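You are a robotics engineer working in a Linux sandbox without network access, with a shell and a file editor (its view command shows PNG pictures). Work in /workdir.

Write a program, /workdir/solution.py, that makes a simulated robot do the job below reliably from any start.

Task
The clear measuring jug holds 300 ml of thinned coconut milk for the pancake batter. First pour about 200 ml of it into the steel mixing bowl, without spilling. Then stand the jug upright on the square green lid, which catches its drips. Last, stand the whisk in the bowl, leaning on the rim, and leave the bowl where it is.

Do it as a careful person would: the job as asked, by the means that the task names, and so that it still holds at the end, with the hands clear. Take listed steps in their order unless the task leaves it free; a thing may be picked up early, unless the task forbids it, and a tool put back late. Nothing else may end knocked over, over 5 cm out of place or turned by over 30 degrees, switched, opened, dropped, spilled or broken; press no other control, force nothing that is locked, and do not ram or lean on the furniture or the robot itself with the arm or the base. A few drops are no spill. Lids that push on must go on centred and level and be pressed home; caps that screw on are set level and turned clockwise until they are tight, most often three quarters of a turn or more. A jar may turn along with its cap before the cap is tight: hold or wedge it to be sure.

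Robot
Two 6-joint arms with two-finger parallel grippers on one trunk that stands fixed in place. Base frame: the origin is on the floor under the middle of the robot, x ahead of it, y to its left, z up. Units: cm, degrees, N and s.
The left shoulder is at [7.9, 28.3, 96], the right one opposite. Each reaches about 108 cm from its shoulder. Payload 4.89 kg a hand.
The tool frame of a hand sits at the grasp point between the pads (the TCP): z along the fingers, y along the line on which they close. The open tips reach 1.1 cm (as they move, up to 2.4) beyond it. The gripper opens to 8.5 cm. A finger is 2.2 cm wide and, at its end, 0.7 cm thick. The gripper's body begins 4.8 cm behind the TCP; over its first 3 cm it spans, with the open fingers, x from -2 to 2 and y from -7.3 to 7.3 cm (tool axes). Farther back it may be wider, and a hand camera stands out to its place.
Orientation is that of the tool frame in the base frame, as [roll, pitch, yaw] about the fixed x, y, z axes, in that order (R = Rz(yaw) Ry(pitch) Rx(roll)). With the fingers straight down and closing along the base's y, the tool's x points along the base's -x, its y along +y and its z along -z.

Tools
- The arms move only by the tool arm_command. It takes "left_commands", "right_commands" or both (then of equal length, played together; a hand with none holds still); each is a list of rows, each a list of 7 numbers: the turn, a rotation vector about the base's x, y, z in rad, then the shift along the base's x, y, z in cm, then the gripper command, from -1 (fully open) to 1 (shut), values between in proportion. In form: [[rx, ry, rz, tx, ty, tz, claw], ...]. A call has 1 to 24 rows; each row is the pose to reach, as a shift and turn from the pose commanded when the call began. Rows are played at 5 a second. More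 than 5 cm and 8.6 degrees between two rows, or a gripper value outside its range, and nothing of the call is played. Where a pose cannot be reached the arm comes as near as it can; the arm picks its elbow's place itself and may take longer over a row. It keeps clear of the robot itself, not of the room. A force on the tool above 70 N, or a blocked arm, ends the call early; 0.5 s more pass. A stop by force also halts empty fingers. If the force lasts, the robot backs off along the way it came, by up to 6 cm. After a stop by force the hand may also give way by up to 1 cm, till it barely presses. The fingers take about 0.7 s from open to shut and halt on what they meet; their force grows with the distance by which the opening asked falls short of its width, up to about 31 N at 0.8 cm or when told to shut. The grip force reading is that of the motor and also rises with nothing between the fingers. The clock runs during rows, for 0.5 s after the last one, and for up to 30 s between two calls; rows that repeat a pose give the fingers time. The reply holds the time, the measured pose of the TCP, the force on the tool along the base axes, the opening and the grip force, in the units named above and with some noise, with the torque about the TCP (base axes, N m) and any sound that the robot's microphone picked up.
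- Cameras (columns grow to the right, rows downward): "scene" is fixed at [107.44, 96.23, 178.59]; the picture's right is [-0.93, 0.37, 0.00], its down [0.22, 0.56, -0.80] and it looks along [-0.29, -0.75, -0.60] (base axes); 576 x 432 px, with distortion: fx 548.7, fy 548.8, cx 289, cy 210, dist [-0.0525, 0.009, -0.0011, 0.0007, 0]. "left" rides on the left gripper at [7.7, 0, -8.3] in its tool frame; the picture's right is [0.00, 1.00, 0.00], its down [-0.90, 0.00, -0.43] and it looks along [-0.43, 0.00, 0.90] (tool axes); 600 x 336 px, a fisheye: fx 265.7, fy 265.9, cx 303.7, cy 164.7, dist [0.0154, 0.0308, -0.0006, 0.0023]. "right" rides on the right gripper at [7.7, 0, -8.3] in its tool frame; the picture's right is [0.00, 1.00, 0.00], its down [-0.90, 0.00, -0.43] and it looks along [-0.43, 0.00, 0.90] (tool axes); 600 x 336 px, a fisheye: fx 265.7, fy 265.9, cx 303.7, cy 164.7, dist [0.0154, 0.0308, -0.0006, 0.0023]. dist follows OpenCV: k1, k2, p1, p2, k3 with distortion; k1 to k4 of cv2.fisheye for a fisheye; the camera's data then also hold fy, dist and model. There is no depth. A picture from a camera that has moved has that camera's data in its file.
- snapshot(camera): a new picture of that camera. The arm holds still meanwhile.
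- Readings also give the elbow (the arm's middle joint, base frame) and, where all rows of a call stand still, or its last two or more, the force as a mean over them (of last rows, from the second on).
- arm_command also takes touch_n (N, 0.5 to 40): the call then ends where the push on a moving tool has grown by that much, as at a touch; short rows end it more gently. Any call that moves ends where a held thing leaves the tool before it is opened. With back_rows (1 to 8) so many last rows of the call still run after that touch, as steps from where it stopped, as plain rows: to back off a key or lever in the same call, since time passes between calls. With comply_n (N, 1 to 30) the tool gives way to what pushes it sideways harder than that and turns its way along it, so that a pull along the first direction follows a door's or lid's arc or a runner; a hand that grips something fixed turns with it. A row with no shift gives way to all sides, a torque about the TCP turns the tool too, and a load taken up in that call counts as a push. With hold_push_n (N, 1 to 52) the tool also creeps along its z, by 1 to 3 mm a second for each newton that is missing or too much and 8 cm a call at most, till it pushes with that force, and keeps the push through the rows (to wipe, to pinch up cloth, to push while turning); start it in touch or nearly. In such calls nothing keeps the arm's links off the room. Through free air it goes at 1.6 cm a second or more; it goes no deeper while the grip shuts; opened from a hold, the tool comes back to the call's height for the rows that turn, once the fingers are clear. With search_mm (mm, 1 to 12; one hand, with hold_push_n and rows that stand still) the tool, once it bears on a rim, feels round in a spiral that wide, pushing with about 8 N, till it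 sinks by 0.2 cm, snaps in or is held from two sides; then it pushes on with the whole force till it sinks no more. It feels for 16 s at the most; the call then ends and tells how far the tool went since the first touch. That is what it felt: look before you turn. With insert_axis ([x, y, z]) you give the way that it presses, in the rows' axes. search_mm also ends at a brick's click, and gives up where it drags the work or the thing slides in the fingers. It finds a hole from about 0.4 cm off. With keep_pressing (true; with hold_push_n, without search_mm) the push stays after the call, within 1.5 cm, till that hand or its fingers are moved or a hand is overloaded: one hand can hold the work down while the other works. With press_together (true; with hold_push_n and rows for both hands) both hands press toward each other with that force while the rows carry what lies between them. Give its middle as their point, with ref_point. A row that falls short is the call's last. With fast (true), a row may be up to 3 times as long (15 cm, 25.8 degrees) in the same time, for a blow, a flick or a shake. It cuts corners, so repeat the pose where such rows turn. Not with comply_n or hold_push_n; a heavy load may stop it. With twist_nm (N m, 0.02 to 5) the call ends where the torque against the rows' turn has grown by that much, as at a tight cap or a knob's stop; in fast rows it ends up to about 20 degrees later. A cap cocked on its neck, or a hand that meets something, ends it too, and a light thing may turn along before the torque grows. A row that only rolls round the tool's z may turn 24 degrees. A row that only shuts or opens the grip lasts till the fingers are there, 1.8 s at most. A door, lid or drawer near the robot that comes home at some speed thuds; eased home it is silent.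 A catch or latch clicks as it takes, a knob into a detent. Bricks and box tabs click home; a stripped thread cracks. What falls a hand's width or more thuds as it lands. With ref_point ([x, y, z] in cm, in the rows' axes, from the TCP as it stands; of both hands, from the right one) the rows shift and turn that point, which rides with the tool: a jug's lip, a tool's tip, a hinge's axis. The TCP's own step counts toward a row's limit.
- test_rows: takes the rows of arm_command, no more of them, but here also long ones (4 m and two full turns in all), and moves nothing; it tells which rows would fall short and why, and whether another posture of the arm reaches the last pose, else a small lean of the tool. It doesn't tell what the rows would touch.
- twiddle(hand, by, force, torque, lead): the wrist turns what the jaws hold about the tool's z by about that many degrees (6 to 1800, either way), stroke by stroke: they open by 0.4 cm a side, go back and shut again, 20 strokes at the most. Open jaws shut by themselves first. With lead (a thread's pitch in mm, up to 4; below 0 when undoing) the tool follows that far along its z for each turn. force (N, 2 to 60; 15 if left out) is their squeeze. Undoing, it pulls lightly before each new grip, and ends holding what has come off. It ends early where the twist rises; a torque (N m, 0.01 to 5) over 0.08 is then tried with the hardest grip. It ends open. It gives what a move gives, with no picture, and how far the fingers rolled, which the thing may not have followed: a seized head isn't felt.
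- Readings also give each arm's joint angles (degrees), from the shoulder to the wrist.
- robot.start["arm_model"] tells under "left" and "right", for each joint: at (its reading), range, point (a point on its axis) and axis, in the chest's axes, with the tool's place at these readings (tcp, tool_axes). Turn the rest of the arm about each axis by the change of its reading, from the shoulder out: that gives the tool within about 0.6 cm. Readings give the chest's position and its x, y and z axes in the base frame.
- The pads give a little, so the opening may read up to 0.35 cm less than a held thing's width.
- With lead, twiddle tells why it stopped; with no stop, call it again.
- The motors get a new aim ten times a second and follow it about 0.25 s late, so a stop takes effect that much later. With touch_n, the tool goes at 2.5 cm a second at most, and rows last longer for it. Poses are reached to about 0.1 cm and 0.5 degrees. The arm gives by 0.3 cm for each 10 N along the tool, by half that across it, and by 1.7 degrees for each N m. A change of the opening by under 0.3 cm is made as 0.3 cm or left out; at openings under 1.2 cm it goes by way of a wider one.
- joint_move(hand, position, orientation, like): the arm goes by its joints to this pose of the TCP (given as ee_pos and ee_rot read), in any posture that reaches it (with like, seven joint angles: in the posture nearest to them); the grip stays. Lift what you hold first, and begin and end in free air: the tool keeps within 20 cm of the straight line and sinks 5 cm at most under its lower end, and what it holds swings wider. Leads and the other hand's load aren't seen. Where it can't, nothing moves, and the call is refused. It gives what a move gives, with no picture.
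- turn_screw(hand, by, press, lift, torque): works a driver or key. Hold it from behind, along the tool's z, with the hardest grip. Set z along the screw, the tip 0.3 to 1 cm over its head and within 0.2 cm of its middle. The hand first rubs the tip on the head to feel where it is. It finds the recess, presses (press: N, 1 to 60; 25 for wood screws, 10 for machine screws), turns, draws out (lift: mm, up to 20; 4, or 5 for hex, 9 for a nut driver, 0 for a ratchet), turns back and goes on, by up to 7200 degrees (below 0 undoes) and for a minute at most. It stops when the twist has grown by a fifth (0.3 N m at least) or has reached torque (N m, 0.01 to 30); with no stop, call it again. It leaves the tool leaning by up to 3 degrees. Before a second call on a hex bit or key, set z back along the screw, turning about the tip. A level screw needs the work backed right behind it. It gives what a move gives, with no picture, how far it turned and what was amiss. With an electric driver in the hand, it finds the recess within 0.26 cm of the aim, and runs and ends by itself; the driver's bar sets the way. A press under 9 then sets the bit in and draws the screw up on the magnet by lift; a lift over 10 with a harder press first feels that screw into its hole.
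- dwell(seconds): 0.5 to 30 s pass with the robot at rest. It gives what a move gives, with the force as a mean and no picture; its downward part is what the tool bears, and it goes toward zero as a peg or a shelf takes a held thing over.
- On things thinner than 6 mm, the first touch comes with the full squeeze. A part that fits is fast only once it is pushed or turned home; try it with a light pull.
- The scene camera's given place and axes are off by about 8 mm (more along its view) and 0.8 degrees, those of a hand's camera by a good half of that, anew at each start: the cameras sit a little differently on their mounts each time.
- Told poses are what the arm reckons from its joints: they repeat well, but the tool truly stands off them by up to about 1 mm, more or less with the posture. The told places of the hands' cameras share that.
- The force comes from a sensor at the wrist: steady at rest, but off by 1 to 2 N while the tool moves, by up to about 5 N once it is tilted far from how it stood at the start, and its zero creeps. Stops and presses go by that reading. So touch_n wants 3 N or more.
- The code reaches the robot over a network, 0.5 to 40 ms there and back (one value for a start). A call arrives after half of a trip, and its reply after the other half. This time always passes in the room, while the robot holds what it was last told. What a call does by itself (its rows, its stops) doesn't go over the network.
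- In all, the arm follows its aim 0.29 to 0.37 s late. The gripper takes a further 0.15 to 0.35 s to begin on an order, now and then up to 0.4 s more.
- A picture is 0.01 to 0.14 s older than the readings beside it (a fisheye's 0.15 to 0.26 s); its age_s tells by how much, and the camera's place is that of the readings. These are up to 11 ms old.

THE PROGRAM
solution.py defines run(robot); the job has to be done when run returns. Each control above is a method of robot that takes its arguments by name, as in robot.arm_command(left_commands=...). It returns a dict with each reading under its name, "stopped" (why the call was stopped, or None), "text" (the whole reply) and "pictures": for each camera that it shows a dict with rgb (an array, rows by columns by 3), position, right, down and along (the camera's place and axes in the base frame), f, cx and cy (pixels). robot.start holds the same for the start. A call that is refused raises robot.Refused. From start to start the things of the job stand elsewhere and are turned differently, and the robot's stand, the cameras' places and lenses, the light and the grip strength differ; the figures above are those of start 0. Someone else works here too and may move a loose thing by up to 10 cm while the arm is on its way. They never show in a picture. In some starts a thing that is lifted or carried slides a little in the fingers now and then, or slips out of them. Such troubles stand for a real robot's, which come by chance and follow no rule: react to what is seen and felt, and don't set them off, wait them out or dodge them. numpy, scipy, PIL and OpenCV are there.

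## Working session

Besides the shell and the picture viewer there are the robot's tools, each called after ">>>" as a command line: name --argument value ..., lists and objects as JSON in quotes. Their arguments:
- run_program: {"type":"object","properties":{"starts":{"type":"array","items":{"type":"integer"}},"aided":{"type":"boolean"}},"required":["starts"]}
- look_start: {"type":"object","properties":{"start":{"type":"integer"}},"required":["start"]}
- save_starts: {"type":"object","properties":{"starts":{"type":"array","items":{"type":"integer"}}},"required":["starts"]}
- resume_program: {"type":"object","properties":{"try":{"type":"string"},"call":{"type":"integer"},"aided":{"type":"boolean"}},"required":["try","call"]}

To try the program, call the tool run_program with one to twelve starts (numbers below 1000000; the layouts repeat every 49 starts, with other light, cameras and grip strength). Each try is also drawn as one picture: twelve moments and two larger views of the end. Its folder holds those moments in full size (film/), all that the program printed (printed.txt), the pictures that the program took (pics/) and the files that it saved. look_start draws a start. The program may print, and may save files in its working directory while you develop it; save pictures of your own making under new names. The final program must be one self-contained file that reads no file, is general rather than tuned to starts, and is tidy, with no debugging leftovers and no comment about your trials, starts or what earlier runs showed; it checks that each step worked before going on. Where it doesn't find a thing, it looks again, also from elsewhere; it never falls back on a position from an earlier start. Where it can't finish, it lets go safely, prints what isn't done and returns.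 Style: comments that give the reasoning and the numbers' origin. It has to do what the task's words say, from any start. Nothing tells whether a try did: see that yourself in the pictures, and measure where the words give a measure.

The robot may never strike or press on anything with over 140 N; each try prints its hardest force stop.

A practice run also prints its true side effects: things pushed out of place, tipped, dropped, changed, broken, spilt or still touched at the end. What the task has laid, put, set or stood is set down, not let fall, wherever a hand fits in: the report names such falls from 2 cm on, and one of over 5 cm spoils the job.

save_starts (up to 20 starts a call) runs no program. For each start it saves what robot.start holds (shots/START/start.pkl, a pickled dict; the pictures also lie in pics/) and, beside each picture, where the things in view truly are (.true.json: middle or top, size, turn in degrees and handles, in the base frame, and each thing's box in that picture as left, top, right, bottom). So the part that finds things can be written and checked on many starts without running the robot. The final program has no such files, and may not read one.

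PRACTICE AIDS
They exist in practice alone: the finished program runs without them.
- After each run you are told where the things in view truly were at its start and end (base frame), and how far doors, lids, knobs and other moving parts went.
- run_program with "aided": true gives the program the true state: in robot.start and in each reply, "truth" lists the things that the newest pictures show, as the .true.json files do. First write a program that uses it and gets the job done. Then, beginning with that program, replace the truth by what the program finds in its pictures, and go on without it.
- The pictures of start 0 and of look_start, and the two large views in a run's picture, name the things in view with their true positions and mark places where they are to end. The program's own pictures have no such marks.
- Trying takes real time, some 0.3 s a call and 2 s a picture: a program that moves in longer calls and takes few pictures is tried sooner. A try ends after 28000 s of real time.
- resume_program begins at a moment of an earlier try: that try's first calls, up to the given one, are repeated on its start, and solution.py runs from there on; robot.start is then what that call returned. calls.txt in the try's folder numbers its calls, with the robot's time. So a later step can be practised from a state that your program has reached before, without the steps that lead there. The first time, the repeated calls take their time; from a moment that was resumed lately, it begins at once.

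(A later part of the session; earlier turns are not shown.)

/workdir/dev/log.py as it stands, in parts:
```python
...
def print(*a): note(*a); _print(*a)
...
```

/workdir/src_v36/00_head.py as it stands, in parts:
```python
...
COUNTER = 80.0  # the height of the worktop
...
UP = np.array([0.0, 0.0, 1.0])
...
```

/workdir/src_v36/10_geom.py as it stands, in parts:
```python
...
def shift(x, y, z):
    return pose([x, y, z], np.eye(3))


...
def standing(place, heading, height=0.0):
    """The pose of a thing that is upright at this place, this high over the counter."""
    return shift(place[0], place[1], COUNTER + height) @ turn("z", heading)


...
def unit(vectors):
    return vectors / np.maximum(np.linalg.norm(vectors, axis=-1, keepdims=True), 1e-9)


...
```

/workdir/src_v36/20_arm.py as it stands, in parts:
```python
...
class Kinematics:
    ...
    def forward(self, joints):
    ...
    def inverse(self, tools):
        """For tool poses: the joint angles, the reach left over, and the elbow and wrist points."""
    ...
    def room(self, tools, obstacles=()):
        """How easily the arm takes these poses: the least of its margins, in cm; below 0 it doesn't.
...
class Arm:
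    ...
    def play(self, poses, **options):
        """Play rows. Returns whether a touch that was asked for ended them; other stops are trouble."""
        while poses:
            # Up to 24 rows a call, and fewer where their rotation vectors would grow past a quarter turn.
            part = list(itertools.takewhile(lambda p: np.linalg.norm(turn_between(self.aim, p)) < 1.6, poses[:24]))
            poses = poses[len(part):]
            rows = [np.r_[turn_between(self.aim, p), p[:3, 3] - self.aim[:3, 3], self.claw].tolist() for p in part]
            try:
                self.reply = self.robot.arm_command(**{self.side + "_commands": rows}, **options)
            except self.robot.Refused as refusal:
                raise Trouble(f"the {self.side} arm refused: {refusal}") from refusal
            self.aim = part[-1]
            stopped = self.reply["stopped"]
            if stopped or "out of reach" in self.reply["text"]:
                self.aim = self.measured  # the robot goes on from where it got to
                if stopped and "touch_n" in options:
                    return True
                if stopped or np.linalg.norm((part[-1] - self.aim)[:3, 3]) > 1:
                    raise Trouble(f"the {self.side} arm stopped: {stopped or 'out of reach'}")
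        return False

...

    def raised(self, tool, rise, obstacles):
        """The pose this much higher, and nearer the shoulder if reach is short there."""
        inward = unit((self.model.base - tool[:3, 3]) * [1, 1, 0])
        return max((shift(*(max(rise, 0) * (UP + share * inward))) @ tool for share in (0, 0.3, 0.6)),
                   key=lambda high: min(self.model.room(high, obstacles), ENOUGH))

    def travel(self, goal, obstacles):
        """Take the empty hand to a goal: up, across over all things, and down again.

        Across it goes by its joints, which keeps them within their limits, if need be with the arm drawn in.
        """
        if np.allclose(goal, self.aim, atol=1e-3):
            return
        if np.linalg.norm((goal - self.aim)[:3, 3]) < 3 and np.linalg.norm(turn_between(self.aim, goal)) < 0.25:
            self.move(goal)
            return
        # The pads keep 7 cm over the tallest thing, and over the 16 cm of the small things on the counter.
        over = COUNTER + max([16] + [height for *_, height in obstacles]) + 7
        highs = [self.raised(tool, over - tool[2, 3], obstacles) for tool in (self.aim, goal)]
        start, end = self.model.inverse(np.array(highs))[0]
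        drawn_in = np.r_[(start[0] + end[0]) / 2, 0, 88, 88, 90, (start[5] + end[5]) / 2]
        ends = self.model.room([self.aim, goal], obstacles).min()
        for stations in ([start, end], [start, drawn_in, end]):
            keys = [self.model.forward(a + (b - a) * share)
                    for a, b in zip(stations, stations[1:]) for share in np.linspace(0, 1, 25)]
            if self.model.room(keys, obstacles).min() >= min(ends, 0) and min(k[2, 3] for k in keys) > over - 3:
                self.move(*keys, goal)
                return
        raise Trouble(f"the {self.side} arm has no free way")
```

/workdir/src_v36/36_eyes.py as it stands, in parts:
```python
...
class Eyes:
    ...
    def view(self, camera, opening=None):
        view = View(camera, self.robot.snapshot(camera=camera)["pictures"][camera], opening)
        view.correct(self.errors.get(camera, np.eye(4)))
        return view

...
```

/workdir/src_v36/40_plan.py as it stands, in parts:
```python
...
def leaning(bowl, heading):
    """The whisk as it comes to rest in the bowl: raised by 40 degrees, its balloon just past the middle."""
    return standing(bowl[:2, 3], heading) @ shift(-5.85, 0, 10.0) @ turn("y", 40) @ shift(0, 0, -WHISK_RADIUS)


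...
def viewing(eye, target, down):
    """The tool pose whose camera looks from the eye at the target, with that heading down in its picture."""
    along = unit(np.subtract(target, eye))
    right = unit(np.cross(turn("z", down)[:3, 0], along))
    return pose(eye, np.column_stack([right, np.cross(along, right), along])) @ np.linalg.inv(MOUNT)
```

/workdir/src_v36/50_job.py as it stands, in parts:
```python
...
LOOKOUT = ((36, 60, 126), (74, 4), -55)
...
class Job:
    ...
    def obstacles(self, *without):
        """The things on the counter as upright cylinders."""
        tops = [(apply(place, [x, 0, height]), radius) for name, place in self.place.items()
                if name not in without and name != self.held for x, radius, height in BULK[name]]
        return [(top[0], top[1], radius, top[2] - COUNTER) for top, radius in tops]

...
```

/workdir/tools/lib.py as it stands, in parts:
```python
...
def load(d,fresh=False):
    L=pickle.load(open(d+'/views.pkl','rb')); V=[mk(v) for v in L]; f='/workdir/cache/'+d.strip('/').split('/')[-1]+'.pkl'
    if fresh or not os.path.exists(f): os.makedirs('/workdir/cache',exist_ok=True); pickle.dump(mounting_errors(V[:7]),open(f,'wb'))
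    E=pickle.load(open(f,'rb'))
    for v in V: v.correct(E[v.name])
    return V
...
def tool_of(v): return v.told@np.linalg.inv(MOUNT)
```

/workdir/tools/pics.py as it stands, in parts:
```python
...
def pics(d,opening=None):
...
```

>>> run_program --starts '[269385,223287,572864,662002,582803,449034,834506,406267,570614,51234,34240,934168]'

```text
start 269385: the program ran to its end; ended at 234 s after 147 calls; force stops 0; side effects: none; picture: runs/041_start269385/film.png
truly, at the start (base frame, cm): measuring jug middle [89.1, -16.8, 86.3], turned 108.0 degrees; steel mixing bowl middle [94.5, 39.4, 85.7], turned -141.0 degrees; green tub lid middle [67.7, -26.3, 80.5], turned -145.0 degrees; whisk middle [57.6, 3.5, 82.7], turned 72.0 degrees; mixing bowl top [94.5, 39.4, 80.4], turned -141.0 degrees
truly, at the end (base frame, cm): measuring jug middle [68.1, -25.7, 87.0], turned 57.0 degrees; steel mixing bowl middle [94.5, 39.4, 85.7], turned -141.0 degrees; green tub lid middle [67.7, -26.3, 80.5], turned -145.0 degrees; whisk middle [97.2, 34.5, 90.1], turned 119.0 degrees; mixing bowl top [94.5, 39.4, 80.4], turned -141.0 degrees
truly, parts that move: kitchen scale tare button slides from 0 (shut) to 2 (open) mm: -0 at the start, -0 to -0 on the way, -0 at the end
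Done, with 202 ml poured.

start 223287: the program ran to its end; ended at 330 s after 201 calls; force stops 0; side effects: none; picture: runs/041_start223287/film.png
truly, at the start (base frame, cm): measuring jug middle [103.4, 1.3, 86.3], turned -168.0 degrees; steel mixing bowl middle [104.1, 32.8, 85.7], turned -94.0 degrees; green tub lid middle [73.7, -31.3, 80.5], turned -101.0 degrees; whisk middle [63.9, 26.5, 82.7], turned 83.0 degrees
truly, at the end (base frame, cm): measuring jug middle [74.1, -30.6, 87.0], turned 59.0 degrees; steel mixing bowl middle [104.1, 32.8, 85.7], turned -94.0 degrees; green tub lid middle [73.7, -31.2, 80.5], turned -101.0 degrees; whisk middle [98.4, 32.8, 90.1], turned 0.0 degrees; mixing bowl top [104.1, 32.8, 80.4], turned -94.0 degrees; kitchen scale tare button middle [86.7, 65.6, 81.9], slid to -0.0 (shut 0.0, open 0.2); egg middle [127.2, 33.3, 82.6], turned -95.0 degrees; side plate middle [127.5, 35.0, 81.3], turned -90.0 degrees; egg middle [129.2, 38.3, 82.6], turned -117.0 degrees
truly, parts that move: kitchen scale tare button slides from 0 (shut) to 2 (open) mm: -0 at the start, -0 to -0 on the way, -0 at the end
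Trouble: the left arm has no free way.
Done, with 199 ml poured.

start 572864: the program ran to its end; ended at 364 s after 221 calls; force stops 0; side effects: none; picture: runs/041_start572864/film.png
truly, at the start (base frame, cm): measuring jug middle [94.1, -5.6, 86.3], turned 90.0 degrees; steel mixing bowl middle [87.5, 19.5, 85.7], turned -82.0 degrees; green tub lid middle [76.4, -33.2, 80.5], turned 88.0 degrees; whisk middle [68.2, -10.2, 82.7], turned 33.0 degrees; mixing bowl top [87.5, 19.5, 80.4], turned -82.0 degrees
truly, at the end (base frame, cm): measuring jug middle [77.2, -32.8, 87.0], turned 56.0 degrees; steel mixing bowl middle [87.5, 19.5, 85.7], turned -82.0 degrees; green tub lid middle [76.5, -33.3, 80.5], turned 89.0 degrees; whisk middle [87.5, 13.6, 90.0], turned 89.0 degrees; mixing bowl top [87.5, 19.5, 80.4], turned -82.0 degrees
truly, parts that move: kitchen scale tare button slides from 0 (shut) to 2 (open) mm: -0 at the start, -0 to -0 on the way, -0 at the end
Trouble: the jug is sliding out of the fingers.
Done, with 196 ml poured.

start 662002: the program ran to its end; ended at 284 s after 176 calls; force stops 0; side effects: none; picture: runs/041_start662002/film.png
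truly, at the start (base frame, cm): measuring jug middle [88.4, -9.4, 86.3], turned 78.0 degrees; steel mixing bowl middle [84.2, 41.0, 85.7], turned 65.0 degrees; green tub lid middle [70.1, -41.3, 80.5], turned -118.0 degrees; whisk middle [59.3, 12.3, 82.7], turned -98.0 degrees; mixing bowl top [84.2, 41.0, 80.4], turned 65.0 degrees
truly, at the end (base frame, cm): measuring jug middle [69.8, -41.6, 87.0], turned -148.0 degrees; steel mixing bowl middle [84.2, 41.0, 85.7], turned 65.0 degrees; green tub lid middle [70.3, -41.3, 80.5], turned -118.0 degrees; whisk middle [84.4, 46.9, 90.0], turned -91.0 degrees; mixing bowl top [84.2, 41.0, 80.4], turned 65.0 degrees
truly, parts that move: kitchen scale tare button slides from 0 (shut) to 2 (open) mm: -0 at the start, -0 to -0 on the way, -0 at the end
Done, with 195 ml poured.

start 582803: the program ran to its end; ended at 287 s after 184 calls; force stops 0; side effects: none; picture: runs/041_start582803/film.png
truly, at the start (base frame, cm): measuring jug middle [81.5, -15.2, 86.3], turned -85.0 degrees; steel mixing bowl middle [81.6, 21.3, 85.7], turned -80.0 degrees; green tub lid middle [65.2, -47.9, 80.5], turned -89.0 degrees; whisk middle [55.7, 0.2, 82.7], turned 53.0 degrees; mixing bowl top [81.6, 21.3, 80.4], turned -80.0 degrees; square tub middle [79.5, -44.5, 84.1], turned -82.0 degrees
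truly, at the end (base frame, cm): measuring jug middle [65.8, -47.6, 87.0], turned 14.0 degrees; steel mixing bowl middle [81.6, 21.3, 85.7], turned -80.0 degrees; green tub lid middle [65.2, -47.9, 80.5], turned -89.0 degrees; whisk middle [81.5, 15.6, 90.1], turned 90.0 degrees; mixing bowl top [81.6, 21.3, 80.4], turned -80.0 degrees
truly, parts that move: kitchen scale tare button slides from 0 (shut) to 2 (open) mm: -0 at the start, -0 to -0 on the way, -0 at the end; kitchen timer dial turns from 0 (shut) to 355 (open) degrees: 0 at the start, 0 to 0 on the way, 0 at the end
Done, with 199 ml poured.

start 449034: the program ran to its end; ended at 455 s after 264 calls; force stops 0; side effects: none; picture: runs/041_start449034/film.png
truly, at the start (base frame, cm): measuring jug middle [85.7, -11.3, 86.3], turned -106.0 degrees; steel mixing bowl middle [90.9, 32.3, 85.7], turned 138.0 degrees; green tub lid middle [63.9, -43.8, 80.5], turned -134.0 degrees; whisk middle [66.1, 14.5, 82.7], turned -77.0 degrees; mixing bowl top [90.9, 32.3, 80.4], turned 138.0 degrees
truly, at the end (base frame, cm): measuring jug middle [63.6, -44.1, 87.0], turned -155.0 degrees; steel mixing bowl middle [90.9, 32.3, 85.7], turned 138.0 degrees; green tub lid middle [64.0, -43.8, 80.5], turned -134.0 degrees; whisk middle [93.8, 36.0, 90.6], turned -119.0 degrees; mixing bowl top [90.9, 32.3, 80.4], turned 138.0 degrees
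truly, parts that move: kitchen scale tare button slides from 0 (shut) to 2 (open) mm: -0 at the start, -0 to -0 on the way, -0 at the end
Trouble: the left arm cannot take the jug there.
Trouble: the whisk slipped out of the fingers.
Trouble: the left arm stopped: stopped in row 1 (left hand): the held thing left the tool; the commanded pose is now the measured one.
Trouble: the left arm stopped: stopped in row 3 (left hand): the held thing left the tool; the commanded pose is now the measured one.
Done, with 199 ml poured.

start 834506: the program ran to its end; ended at 284 s after 178 calls; force stops 0; side effects: none; picture: runs/041_start834506/film.png
truly, at the start (base frame, cm): measuring jug middle [92.8, -25.1, 86.3], turned -128.0 degrees; steel mixing bowl middle [89.1, 14.4, 85.7], turned -85.0 degrees; green tub lid middle [67.4, -41.1, 80.5], turned -96.0 degrees; whisk middle [64.3, -7.0, 82.7], turned 97.0 degrees; mixing bowl top [89.1, 14.4, 80.4], turned -85.0 degrees
truly, at the end (base frame, cm): measuring jug middle [66.8, -41.5, 87.0], turned -148.0 degrees; steel mixing bowl middle [89.1, 14.4, 85.7], turned -85.0 degrees; green tub lid middle [67.4, -41.1, 80.5], turned -96.0 degrees; whisk middle [91.8, 9.2, 90.0], turned 118.0 degrees; mixing bowl top [89.1, 14.4, 80.4], turned -85.0 degrees
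truly, parts that move: kitchen scale tare button slides from 0 (shut) to 2 (open) mm: -0 at the start, -0 to -0 on the way, -0 at the end; kitchen timer dial turns from 0 (shut) to 355 (open) degrees: 0 at the start, 0 to 0 on the way, 0 at the end
Done, with 201 ml poured.

start 406267: the program ran to its end; ended at 234 s after 147 calls; force stops 0; side effects: none; picture: runs/041_start406267/film.png
truly, at the start (base frame, cm): measuring jug middle [86.3, -13.8, 86.3], turned 100.0 degrees; steel mixing bowl middle [95.7, 42.4, 85.7], turned -157.0 degrees; green tub lid middle [63.9, -37.7, 80.5], turned 83.0 degrees; whisk middle [65.3, -6.7, 82.7], turned -57.0 degrees; mixing bowl top [95.7, 42.4, 80.4], turned -157.0 degrees
truly, at the end (base frame, cm): measuring jug middle [64.7, -37.6, 87.0], turned -1.0 degrees; steel mixing bowl middle [95.7, 42.4, 85.7], turned -157.0 degrees; green tub lid middle [63.9, -37.7, 80.5], turned 83.0 degrees; whisk middle [90.2, 44.0, 90.1], turned -18.0 degrees; mixing bowl top [95.7, 42.4, 80.4], turned -157.0 degrees
truly, parts that move: kitchen scale tare button slides from 0 (shut) to 2 (open) mm: -0 at the start, -0 to -0 on the way, -0 at the end
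Done, with 206 ml poured.

start 570614: the program ran to its end; ended at 310 s after 192 calls; force stops 0; side effects: none; picture: runs/041_start570614/film.png
truly, at the start (base frame, cm): measuring jug middle [83.8, 3.1, 86.3], turned -87.0 degrees; steel mixing bowl middle [89.2, 36.9, 85.7], turned -123.0 degrees; green tub lid middle [56.1, -25.0, 80.5], turned -91.0 degrees; whisk middle [54.1, 16.1, 82.7], turned 108.0 degrees; mixing bowl top [89.2, 36.9, 80.4], turned -123.0 degrees
truly, at the end (base frame, cm): measuring jug middle [55.9, -25.5, 87.0], turned -136.0 degrees; steel mixing bowl middle [89.2, 36.9, 85.7], turned -123.0 degrees; green tub lid middle [56.2, -25.0, 80.5], turned -91.0 degrees; whisk middle [93.3, 32.8, 90.0], turned 135.0 degrees; mixing bowl top [89.2, 36.9, 80.4], turned -123.0 degrees
Trouble: the left arm stopped: stopped in row 5 (left hand): the held thing left the tool; the commanded pose is now the measured one.
Done, with 197 ml poured.

start 51234: the program ran to its end; ended at 239 s after 152 calls; force stops 0; side effects: none; picture: runs/041_start51234/film.png
truly, at the start (base frame, cm): measuring jug middle [88.2, -9.1, 86.3], turned 69.0 degrees; steel mixing bowl middle [89.9, 41.1, 85.7], turned 98.0 degrees; green tub lid middle [64.9, -20.4, 80.5], turned -41.0 degrees; whisk middle [66.5, 20.6, 82.7], turned 102.0 degrees; mixing bowl top [89.9, 41.1, 80.4], turned 98.0 degrees
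truly, at the end (base frame, cm): measuring jug middle [65.4, -20.2, 87.0], turned 27.0 degrees; steel mixing bowl middle [89.9, 41.1, 85.7], turned 98.0 degrees; green tub lid middle [64.9, -20.4, 80.5], turned -41.0 degrees; whisk middle [92.6, 36.0, 90.0], turned 117.0 degrees; mixing bowl top [89.9, 41.1, 80.4], turned 98.0 degrees
Done, with 192 ml poured.

start 34240: the program ran to its end; ended at 288 s after 178 calls; force stops 0; side effects: none; picture: runs/041_start34240/film.png
truly, at the start (base frame, cm): measuring jug middle [91.3, -4.9, 86.3], turned -6.0 degrees; steel mixing bowl middle [96.6, 20.3, 85.7], turned -24.0 degrees; green tub lid middle [63.2, -38.1, 80.5], turned -7.0 degrees; whisk middle [74.7, -6.1, 82.7], turned 91.0 degrees; mixing bowl top [96.6, 20.3, 80.4], turned -24.0 degrees
truly, at the end (base frame, cm): measuring jug middle [63.5, -37.7, 86.8], turned 58.0 degrees; steel mixing bowl middle [96.1, 20.5, 85.7], turned -25.0 degrees; green tub lid middle [63.2, -38.3, 80.5], turned -7.0 degrees; whisk middle [100.7, 17.2, 90.2], turned 150.0 degrees; mixing bowl top [96.1, 20.5, 80.4], turned -25.0 degrees
Done, with 201 ml poured.

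start 934168: the program ran to its end; ended at 253 s after 158 calls; force stops 0; side effects: none; picture: runs/041_start934168/film.png
truly, at the start (base frame, cm): measuring jug middle [89.1, -16.8, 86.3], turned 108.0 degrees; steel mixing bowl middle [94.5, 39.4, 85.7], turned -141.0 degrees; green tub lid middle [67.7, -26.3, 80.5], turned -145.0 degrees; whisk middle [57.6, 3.5, 82.7], turned 72.0 degrees; mixing bowl top [94.5, 39.4, 80.4], turned -141.0 degrees
truly, at the end (base frame, cm): measuring jug middle [68.0, -25.6, 87.0], turned 56.0 degrees; steel mixing bowl middle [94.5, 39.4, 85.7], turned -141.0 degrees; green tub lid middle [67.7, -26.3, 80.5], turned -145.0 degrees; whisk middle [97.2, 34.4, 90.1], turned 118.0 degrees; mixing bowl top [94.5, 39.4, 80.4], turned -141.0 degrees
truly, parts that move: kitchen scale tare button slides from 0 (shut) to 2 (open) mm: -0 at the start, -0 to -0 on the way, -0 at the end
Done, with 196 ml poured.
```

View /workdir/runs/041_start223287/film.png

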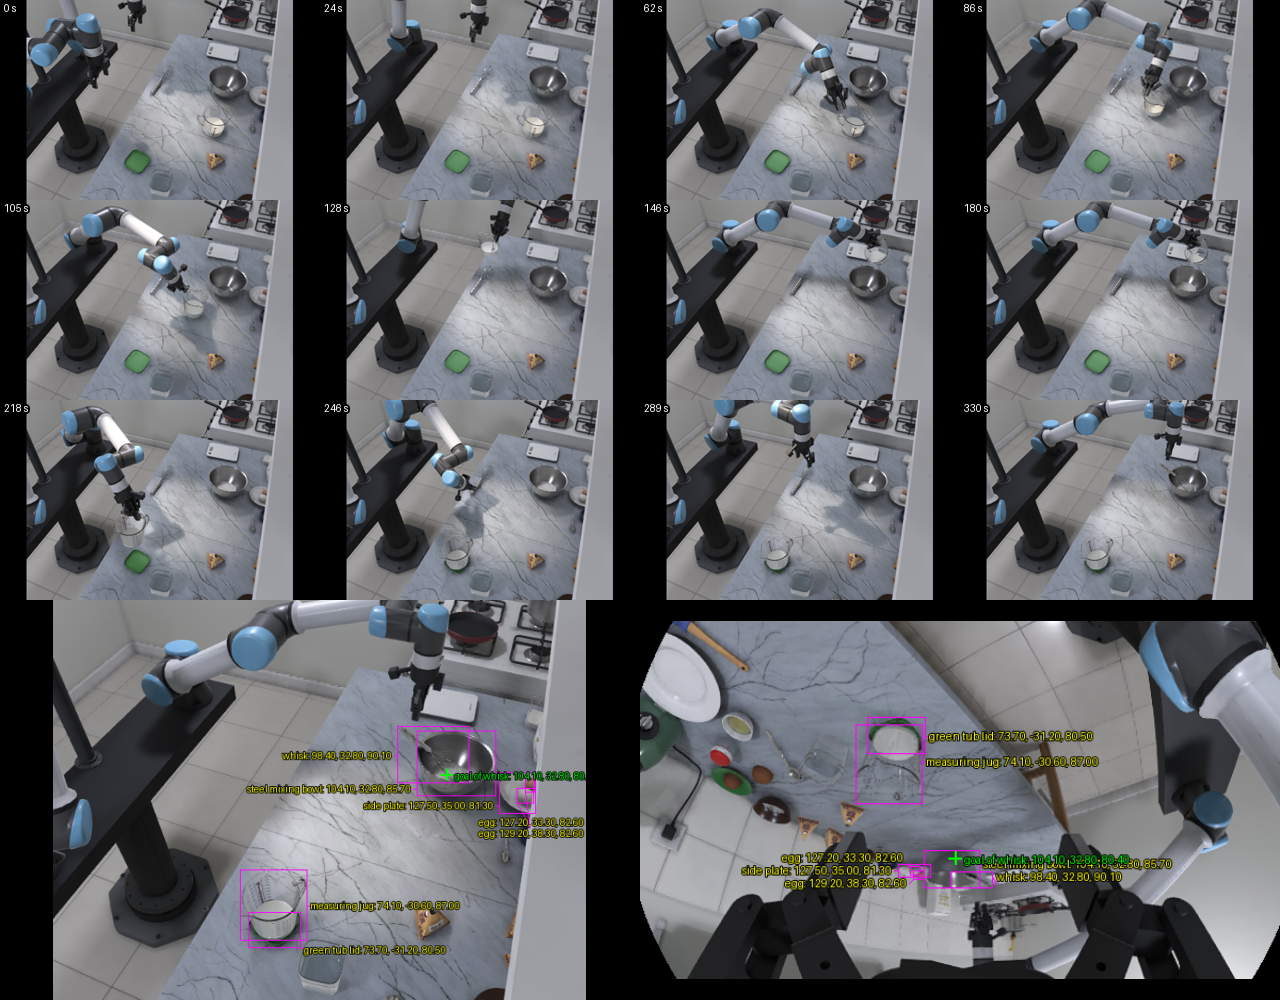

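View /workdir/runs/041_start449034/film.png

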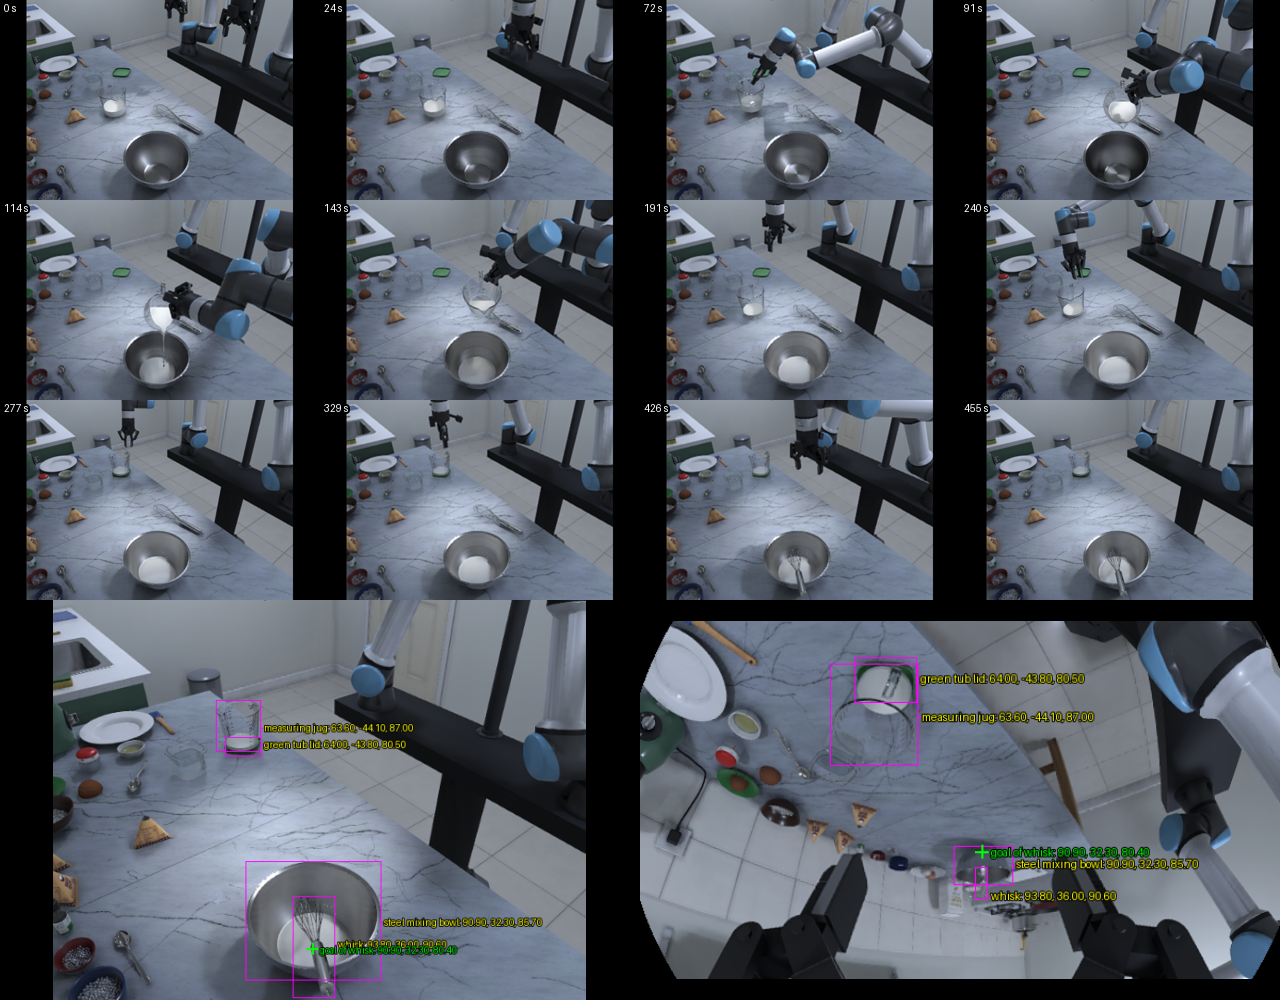

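View /workdir/runs/041_start570614/film.png

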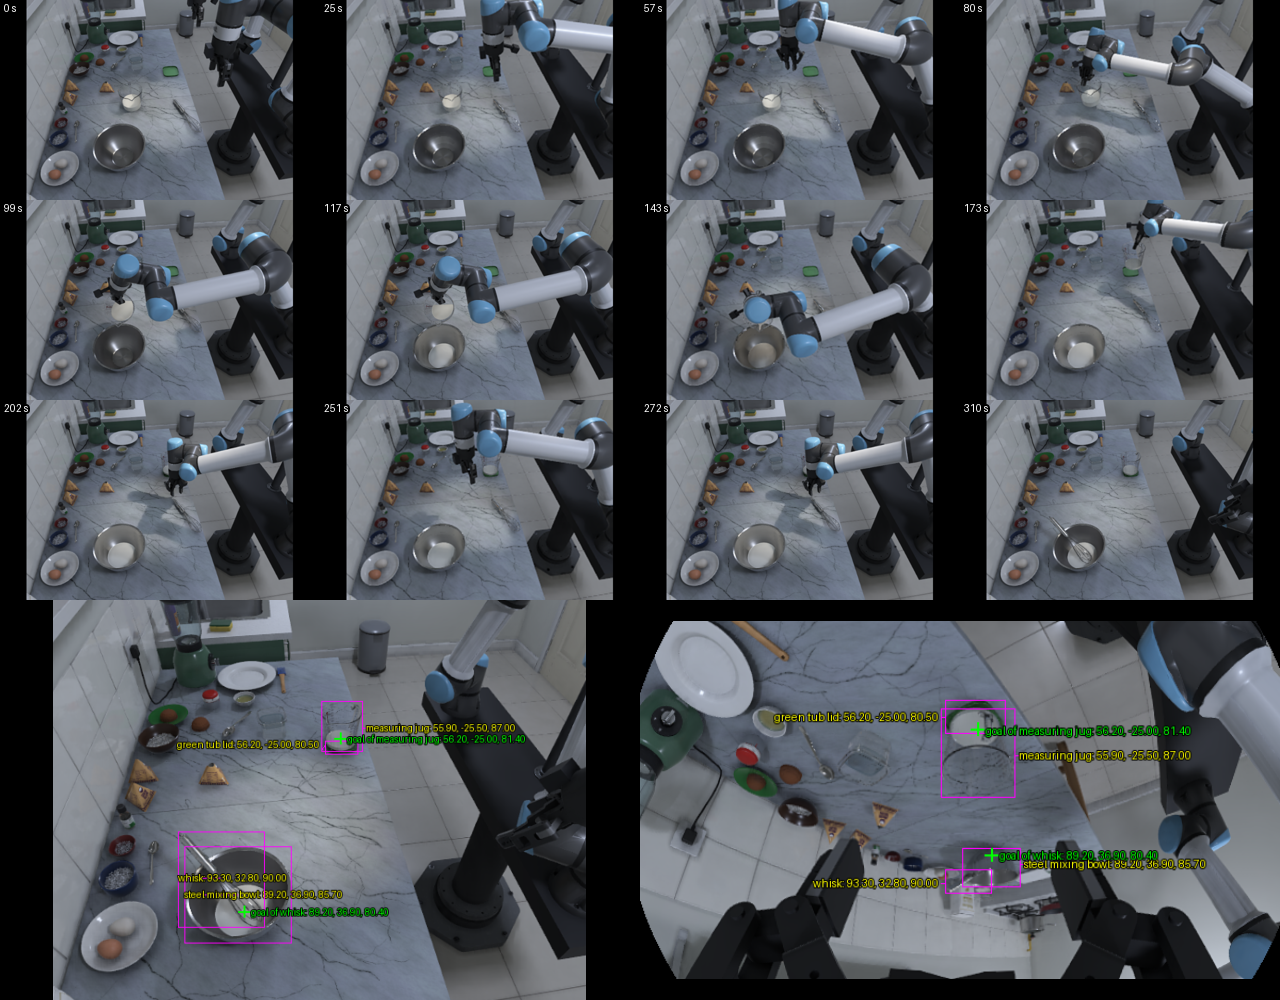

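View /workdir/runs/041_start572864/film.png

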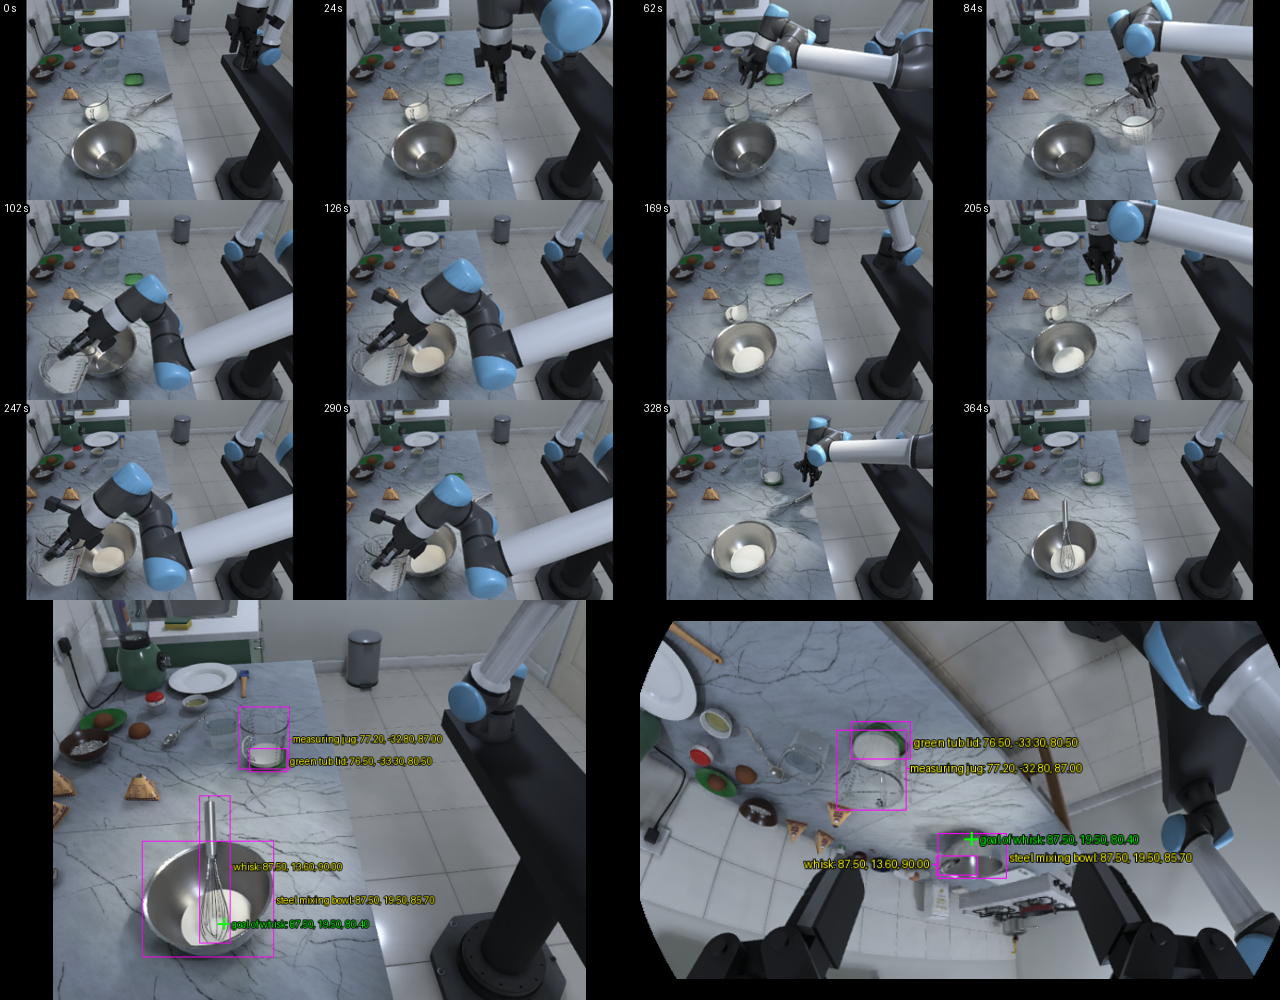

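```bash
cd /workdir && cat > tools/t223.py <<'E'
exec(open('/workdir/tools/pics.py').read())
exec(open('/workdir/src/20_arm.py').read()); exec(open('/workdir/src/50_job.py').read())
np.set_printoptions(precision=1,suppress=True,linewidth=220)
P=pics('runs/041_start223287'); v=[v for v in P.values() if v.name=='left'][-1]; tool=tool_of(v)
class R: start=pickle.load(open('shots/43/start.pkl','rb'))
job=Job(R); arm=job.arms[0]; arm.aim=tool; K=arm.model
bowl=standing([104.1,32.8],0); job.place=dict(bowl=bowl,lid=standing([73.7,-31.2],0),jug=standing([73.8,-31.1],-120,.6),whisk=leaning(bowl,0))
obs=job.obstacles(); over=COUNTER+max([16]+[h for *_,h in obs])+7
print(tool[:3,3],'over',over,'room',K.room(tool,obs),K.inverse(tool)[:2])
inward=unit((K.base-tool[:3,3])*[1,1,0])
for share in (0,.3,.6,1,1.5):
    h=shift(*((over-tool[2,3])*(UP+share*inward)))@tool; print(share,h[:3,3],K.room(h,obs).round(1),K.room(h).round(1),K.inverse(h)[:2])
eye,target,down=LOOKOUT; goal=viewing(np.array(eye),np.r_[target,COUNTER],down)
highs=[arm.raised(t,over-t[2,3],obs) for t in (tool,goal)]; start,end=K.inverse(np.array(highs))[0]
drawn_in=np.r_[(start[0]+end[0])/2,0,88,88,90,(start[5]+end[5])/2]
for stations in ([start,end],[start,drawn_in,end]):
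    keys=[K.forward(a+(b-a)*s) for a,b in zip(stations,stations[1:]) for s in np.linspace(0,1,25)]
    print(K.room(keys,obs)); print(np.array([k[2,3] for k in keys]))
E
python tools/t223.py; d=runs/041_start449034; awk 'NR>=205 && NR<=240' $d/calls.txt | tr '\n' ';' | sed 's/arm_command/a/g; s/snapshot/S/g; s/dwell/d/g; s/ s / /g'
```

```text
[ 90.8  32.9 105. ] over 104.56024242761468 room -0.09503637705255696 (array([-3. , 59.7, 12.8, 72.7, 89.7, -3. ]), np.float64(0.504963622947443))
0 [ 90.8  32.9 104.6] 0.1 0.1 (array([-3. , 59. , 15.1, 74.2, 89.7, -3. ]), np.float64(0.7025943522621958))
0.3 [ 90.9  32.8 104.6] -0.0 -0.0 (array([-2.9, 59.7, 13.5, 73.4, 89.7, -3. ]), np.float64(0.5674566640061443))
0.6 [ 91.   32.8 104.6] -0.2 -0.2 (array([-2.9, 60.6, 11.8, 72.6, 89.7, -3. ]), np.float64(0.4322810533446244))
1 [ 91.2  32.8 104.6] -0.3 -0.3 (array([-2.9, 62. ,  9. , 71.2, 89.7, -2.9]), np.float64(0.2519882490358327))
1.5 [ 91.5  32.8 104.6] -0.7 -0.7 (array([-2.9, 65. ,  2.9, 68.1, 89.7, -2.9]), np.float64(0.026528612089848025))
[-0.1  0.2  0.6  0.2 -0.3  1.6  2.9  3.6  4.4  5.3  6.3  7.3  8.4  9.   9.1  9.2  9.3  9.4  9.5  9.6  9.7  9.8  9.9  9.9 10. ]
[105.  107.  108.9 110.7 112.4 114.  115.6 117.  118.4 119.6 120.7 121.7 122.5 123.3 123.9 124.4 124.7 125.  125.  125.  124.8 124.5 124.  123.4 122.7]
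[-0.1  0.2  0.5  0.9  1.4  0.5 -0.2  1.   2.3  3.7  5.2  6.2  7.2  7.7  7.7  7.7  7.7  7.7  7.7  7.7  7.7  7.7  7.7  7.7  7.7  7.7  7.8  7.9  8.   8.1  8.2  8.3  8.4  8.5  8.6  8.7  8.8  8.9  9.   9.1  9.2  9.3  9.4
  9.5  9.6  9.7  9.8  9.9  9.9 10. ]
[105.  106.2 107.3 108.4 109.4 110.3 111.2 112.1 112.8 113.6 114.2 114.8 115.3 115.8 116.1 116.4 116.7 116.8 116.9 116.9 116.8 116.6 116.4 116.1 115.7 115.7 116.  116.2 116.5 116.8 117.1 117.4 117.6 117.9 118.2 118.5
 118.8 119.1 119.4 119.7 120.  120.3 120.6 120.9 121.2 121.5 121.8 122.1 122.4 122.7]
205 340.8 S;206 343.5 a;207 344.5 d;208 344.5 S;209 347.6 a;210 349.4 a;211 350.4 d;212 350.4 S;213 350.4 S;214 359.5 a;215 362.3 a;216 363.3 d;217 363.3 S;218 363.4 S;219 363.4 S;220 365.7 a;221 369.7 a;222 371.5 a;223 373.0 a;224 374.0 d;225 375.6 a;226 379.0 a;227 380.0 d;228 381.0 d;229 381.0 S;230 381.0 S;231 381.1 S;232 382.7 a;233 384.4 a;234 385.4 d;235 386.8 a;236 387.8 d;237 391.6 a;238 393.3 a;239 395.5 a;240 399.3 a;
```

```bash
cd /workdir && python - <<'E'
p='/workdir/src/20_arm.py'; s=open(p).read()
def sub(old,new):
    global s
    assert s.count(old)==1,old; s=s.replace(old,new)
sub('''    def raised(self, tool, rise, obstacles):
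        """The pose this much higher, and nearer the shoulder if reach is short there."""
        inward = unit((self.model.base - tool[:3, 3]) * [1, 1, 0])
        return max((shift(*(max(rise, 0) * (UP + share * inward))) @ tool for share in (0, 0.3, 0.6)),
''','''    def inward(self, tool):
        return unit((self.model.base - tool[:3, 3]) * [1, 1, 0])

    def raised(self, tool, rise, obstacles):
        """The pose this much higher, and nearer the shoulder if reach is short there."""
        return max((shift(*(max(rise, 0) * (UP + share * self.inward(tool)))) @ tool for share in (0, 0.3, 0.6)),
''')
sub('''        Across it goes by its joints, which keeps them within their limits, if need be with the arm drawn in.
''','''        Across it goes by its joints, which keeps them within their limits, if need be with the arm drawn in.
        That raises the wrist, so under the wall shelf it may first have to come 10 cm nearer on the level.
''')
sub('''        ends = self.model.room([self.aim, goal], obstacles).min()
        for stations in ([start, end], [start, drawn_in, end]):
''','''        nearer = self.model.inverse(np.array([shift(*(10 * self.inward(high))) @ high for high in highs]))[0]
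        ends = self.model.room([self.aim, goal], obstacles).min()
        for stations in ([start, end], [start, drawn_in, end], [start, *nearer, end]):
''')
open(p,'w').write(s)
E
awk 'length>120' src/*.py
cat >> tools/t223.py <<'E'
arm.move=lambda *k,**o:print('moves',len(k),K.room(list(k),obs).min(),min(t[2,3] for t in k)); arm.travel(goal,obs)
E
python tools/t223.py | tail -1
sed 's#/workdir/src/#/workdir/src_v36/#' tools/fake.py > /tmp/fa.py; export OMP_NUM_THREADS=1; L=$(for i in 1 2 3 4 5 6 7 8 9 10 11 12; do echo 43 43 43 35 27 1 11 38; done); (timeout 560 python /tmp/fa.py 5 1.2 $L > /tmp/p_old.txt 2>&1 & timeout 560 python tools/fake.py 5 1.2 $L > /tmp/p_new.txt 2>&1; wait); for f in p_old p_new; do echo $f $(wc -l < /tmp/$f.txt); grep '!!!' /tmp/$f.txt | sed 's/ .*!!!//' | sort | uniq -c; done
```

```text
moves 76 -0.09503637705255696 105.0466555237336
p_old 96
      1 38 neither arm can take the whisk to the bowl ['stand_whisk']
     10 43 neither arm can take the whisk to the bowl ['stand_whisk']
      1 43 the left arm has no free way ['withdraw', 'park', 'aim_camera', 'travel']
p_new 96
      1 38 neither arm can take the whisk to the bowl ['stand_whisk']
     10 43 neither arm can take the whisk to the bowl ['stand_whisk']
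```

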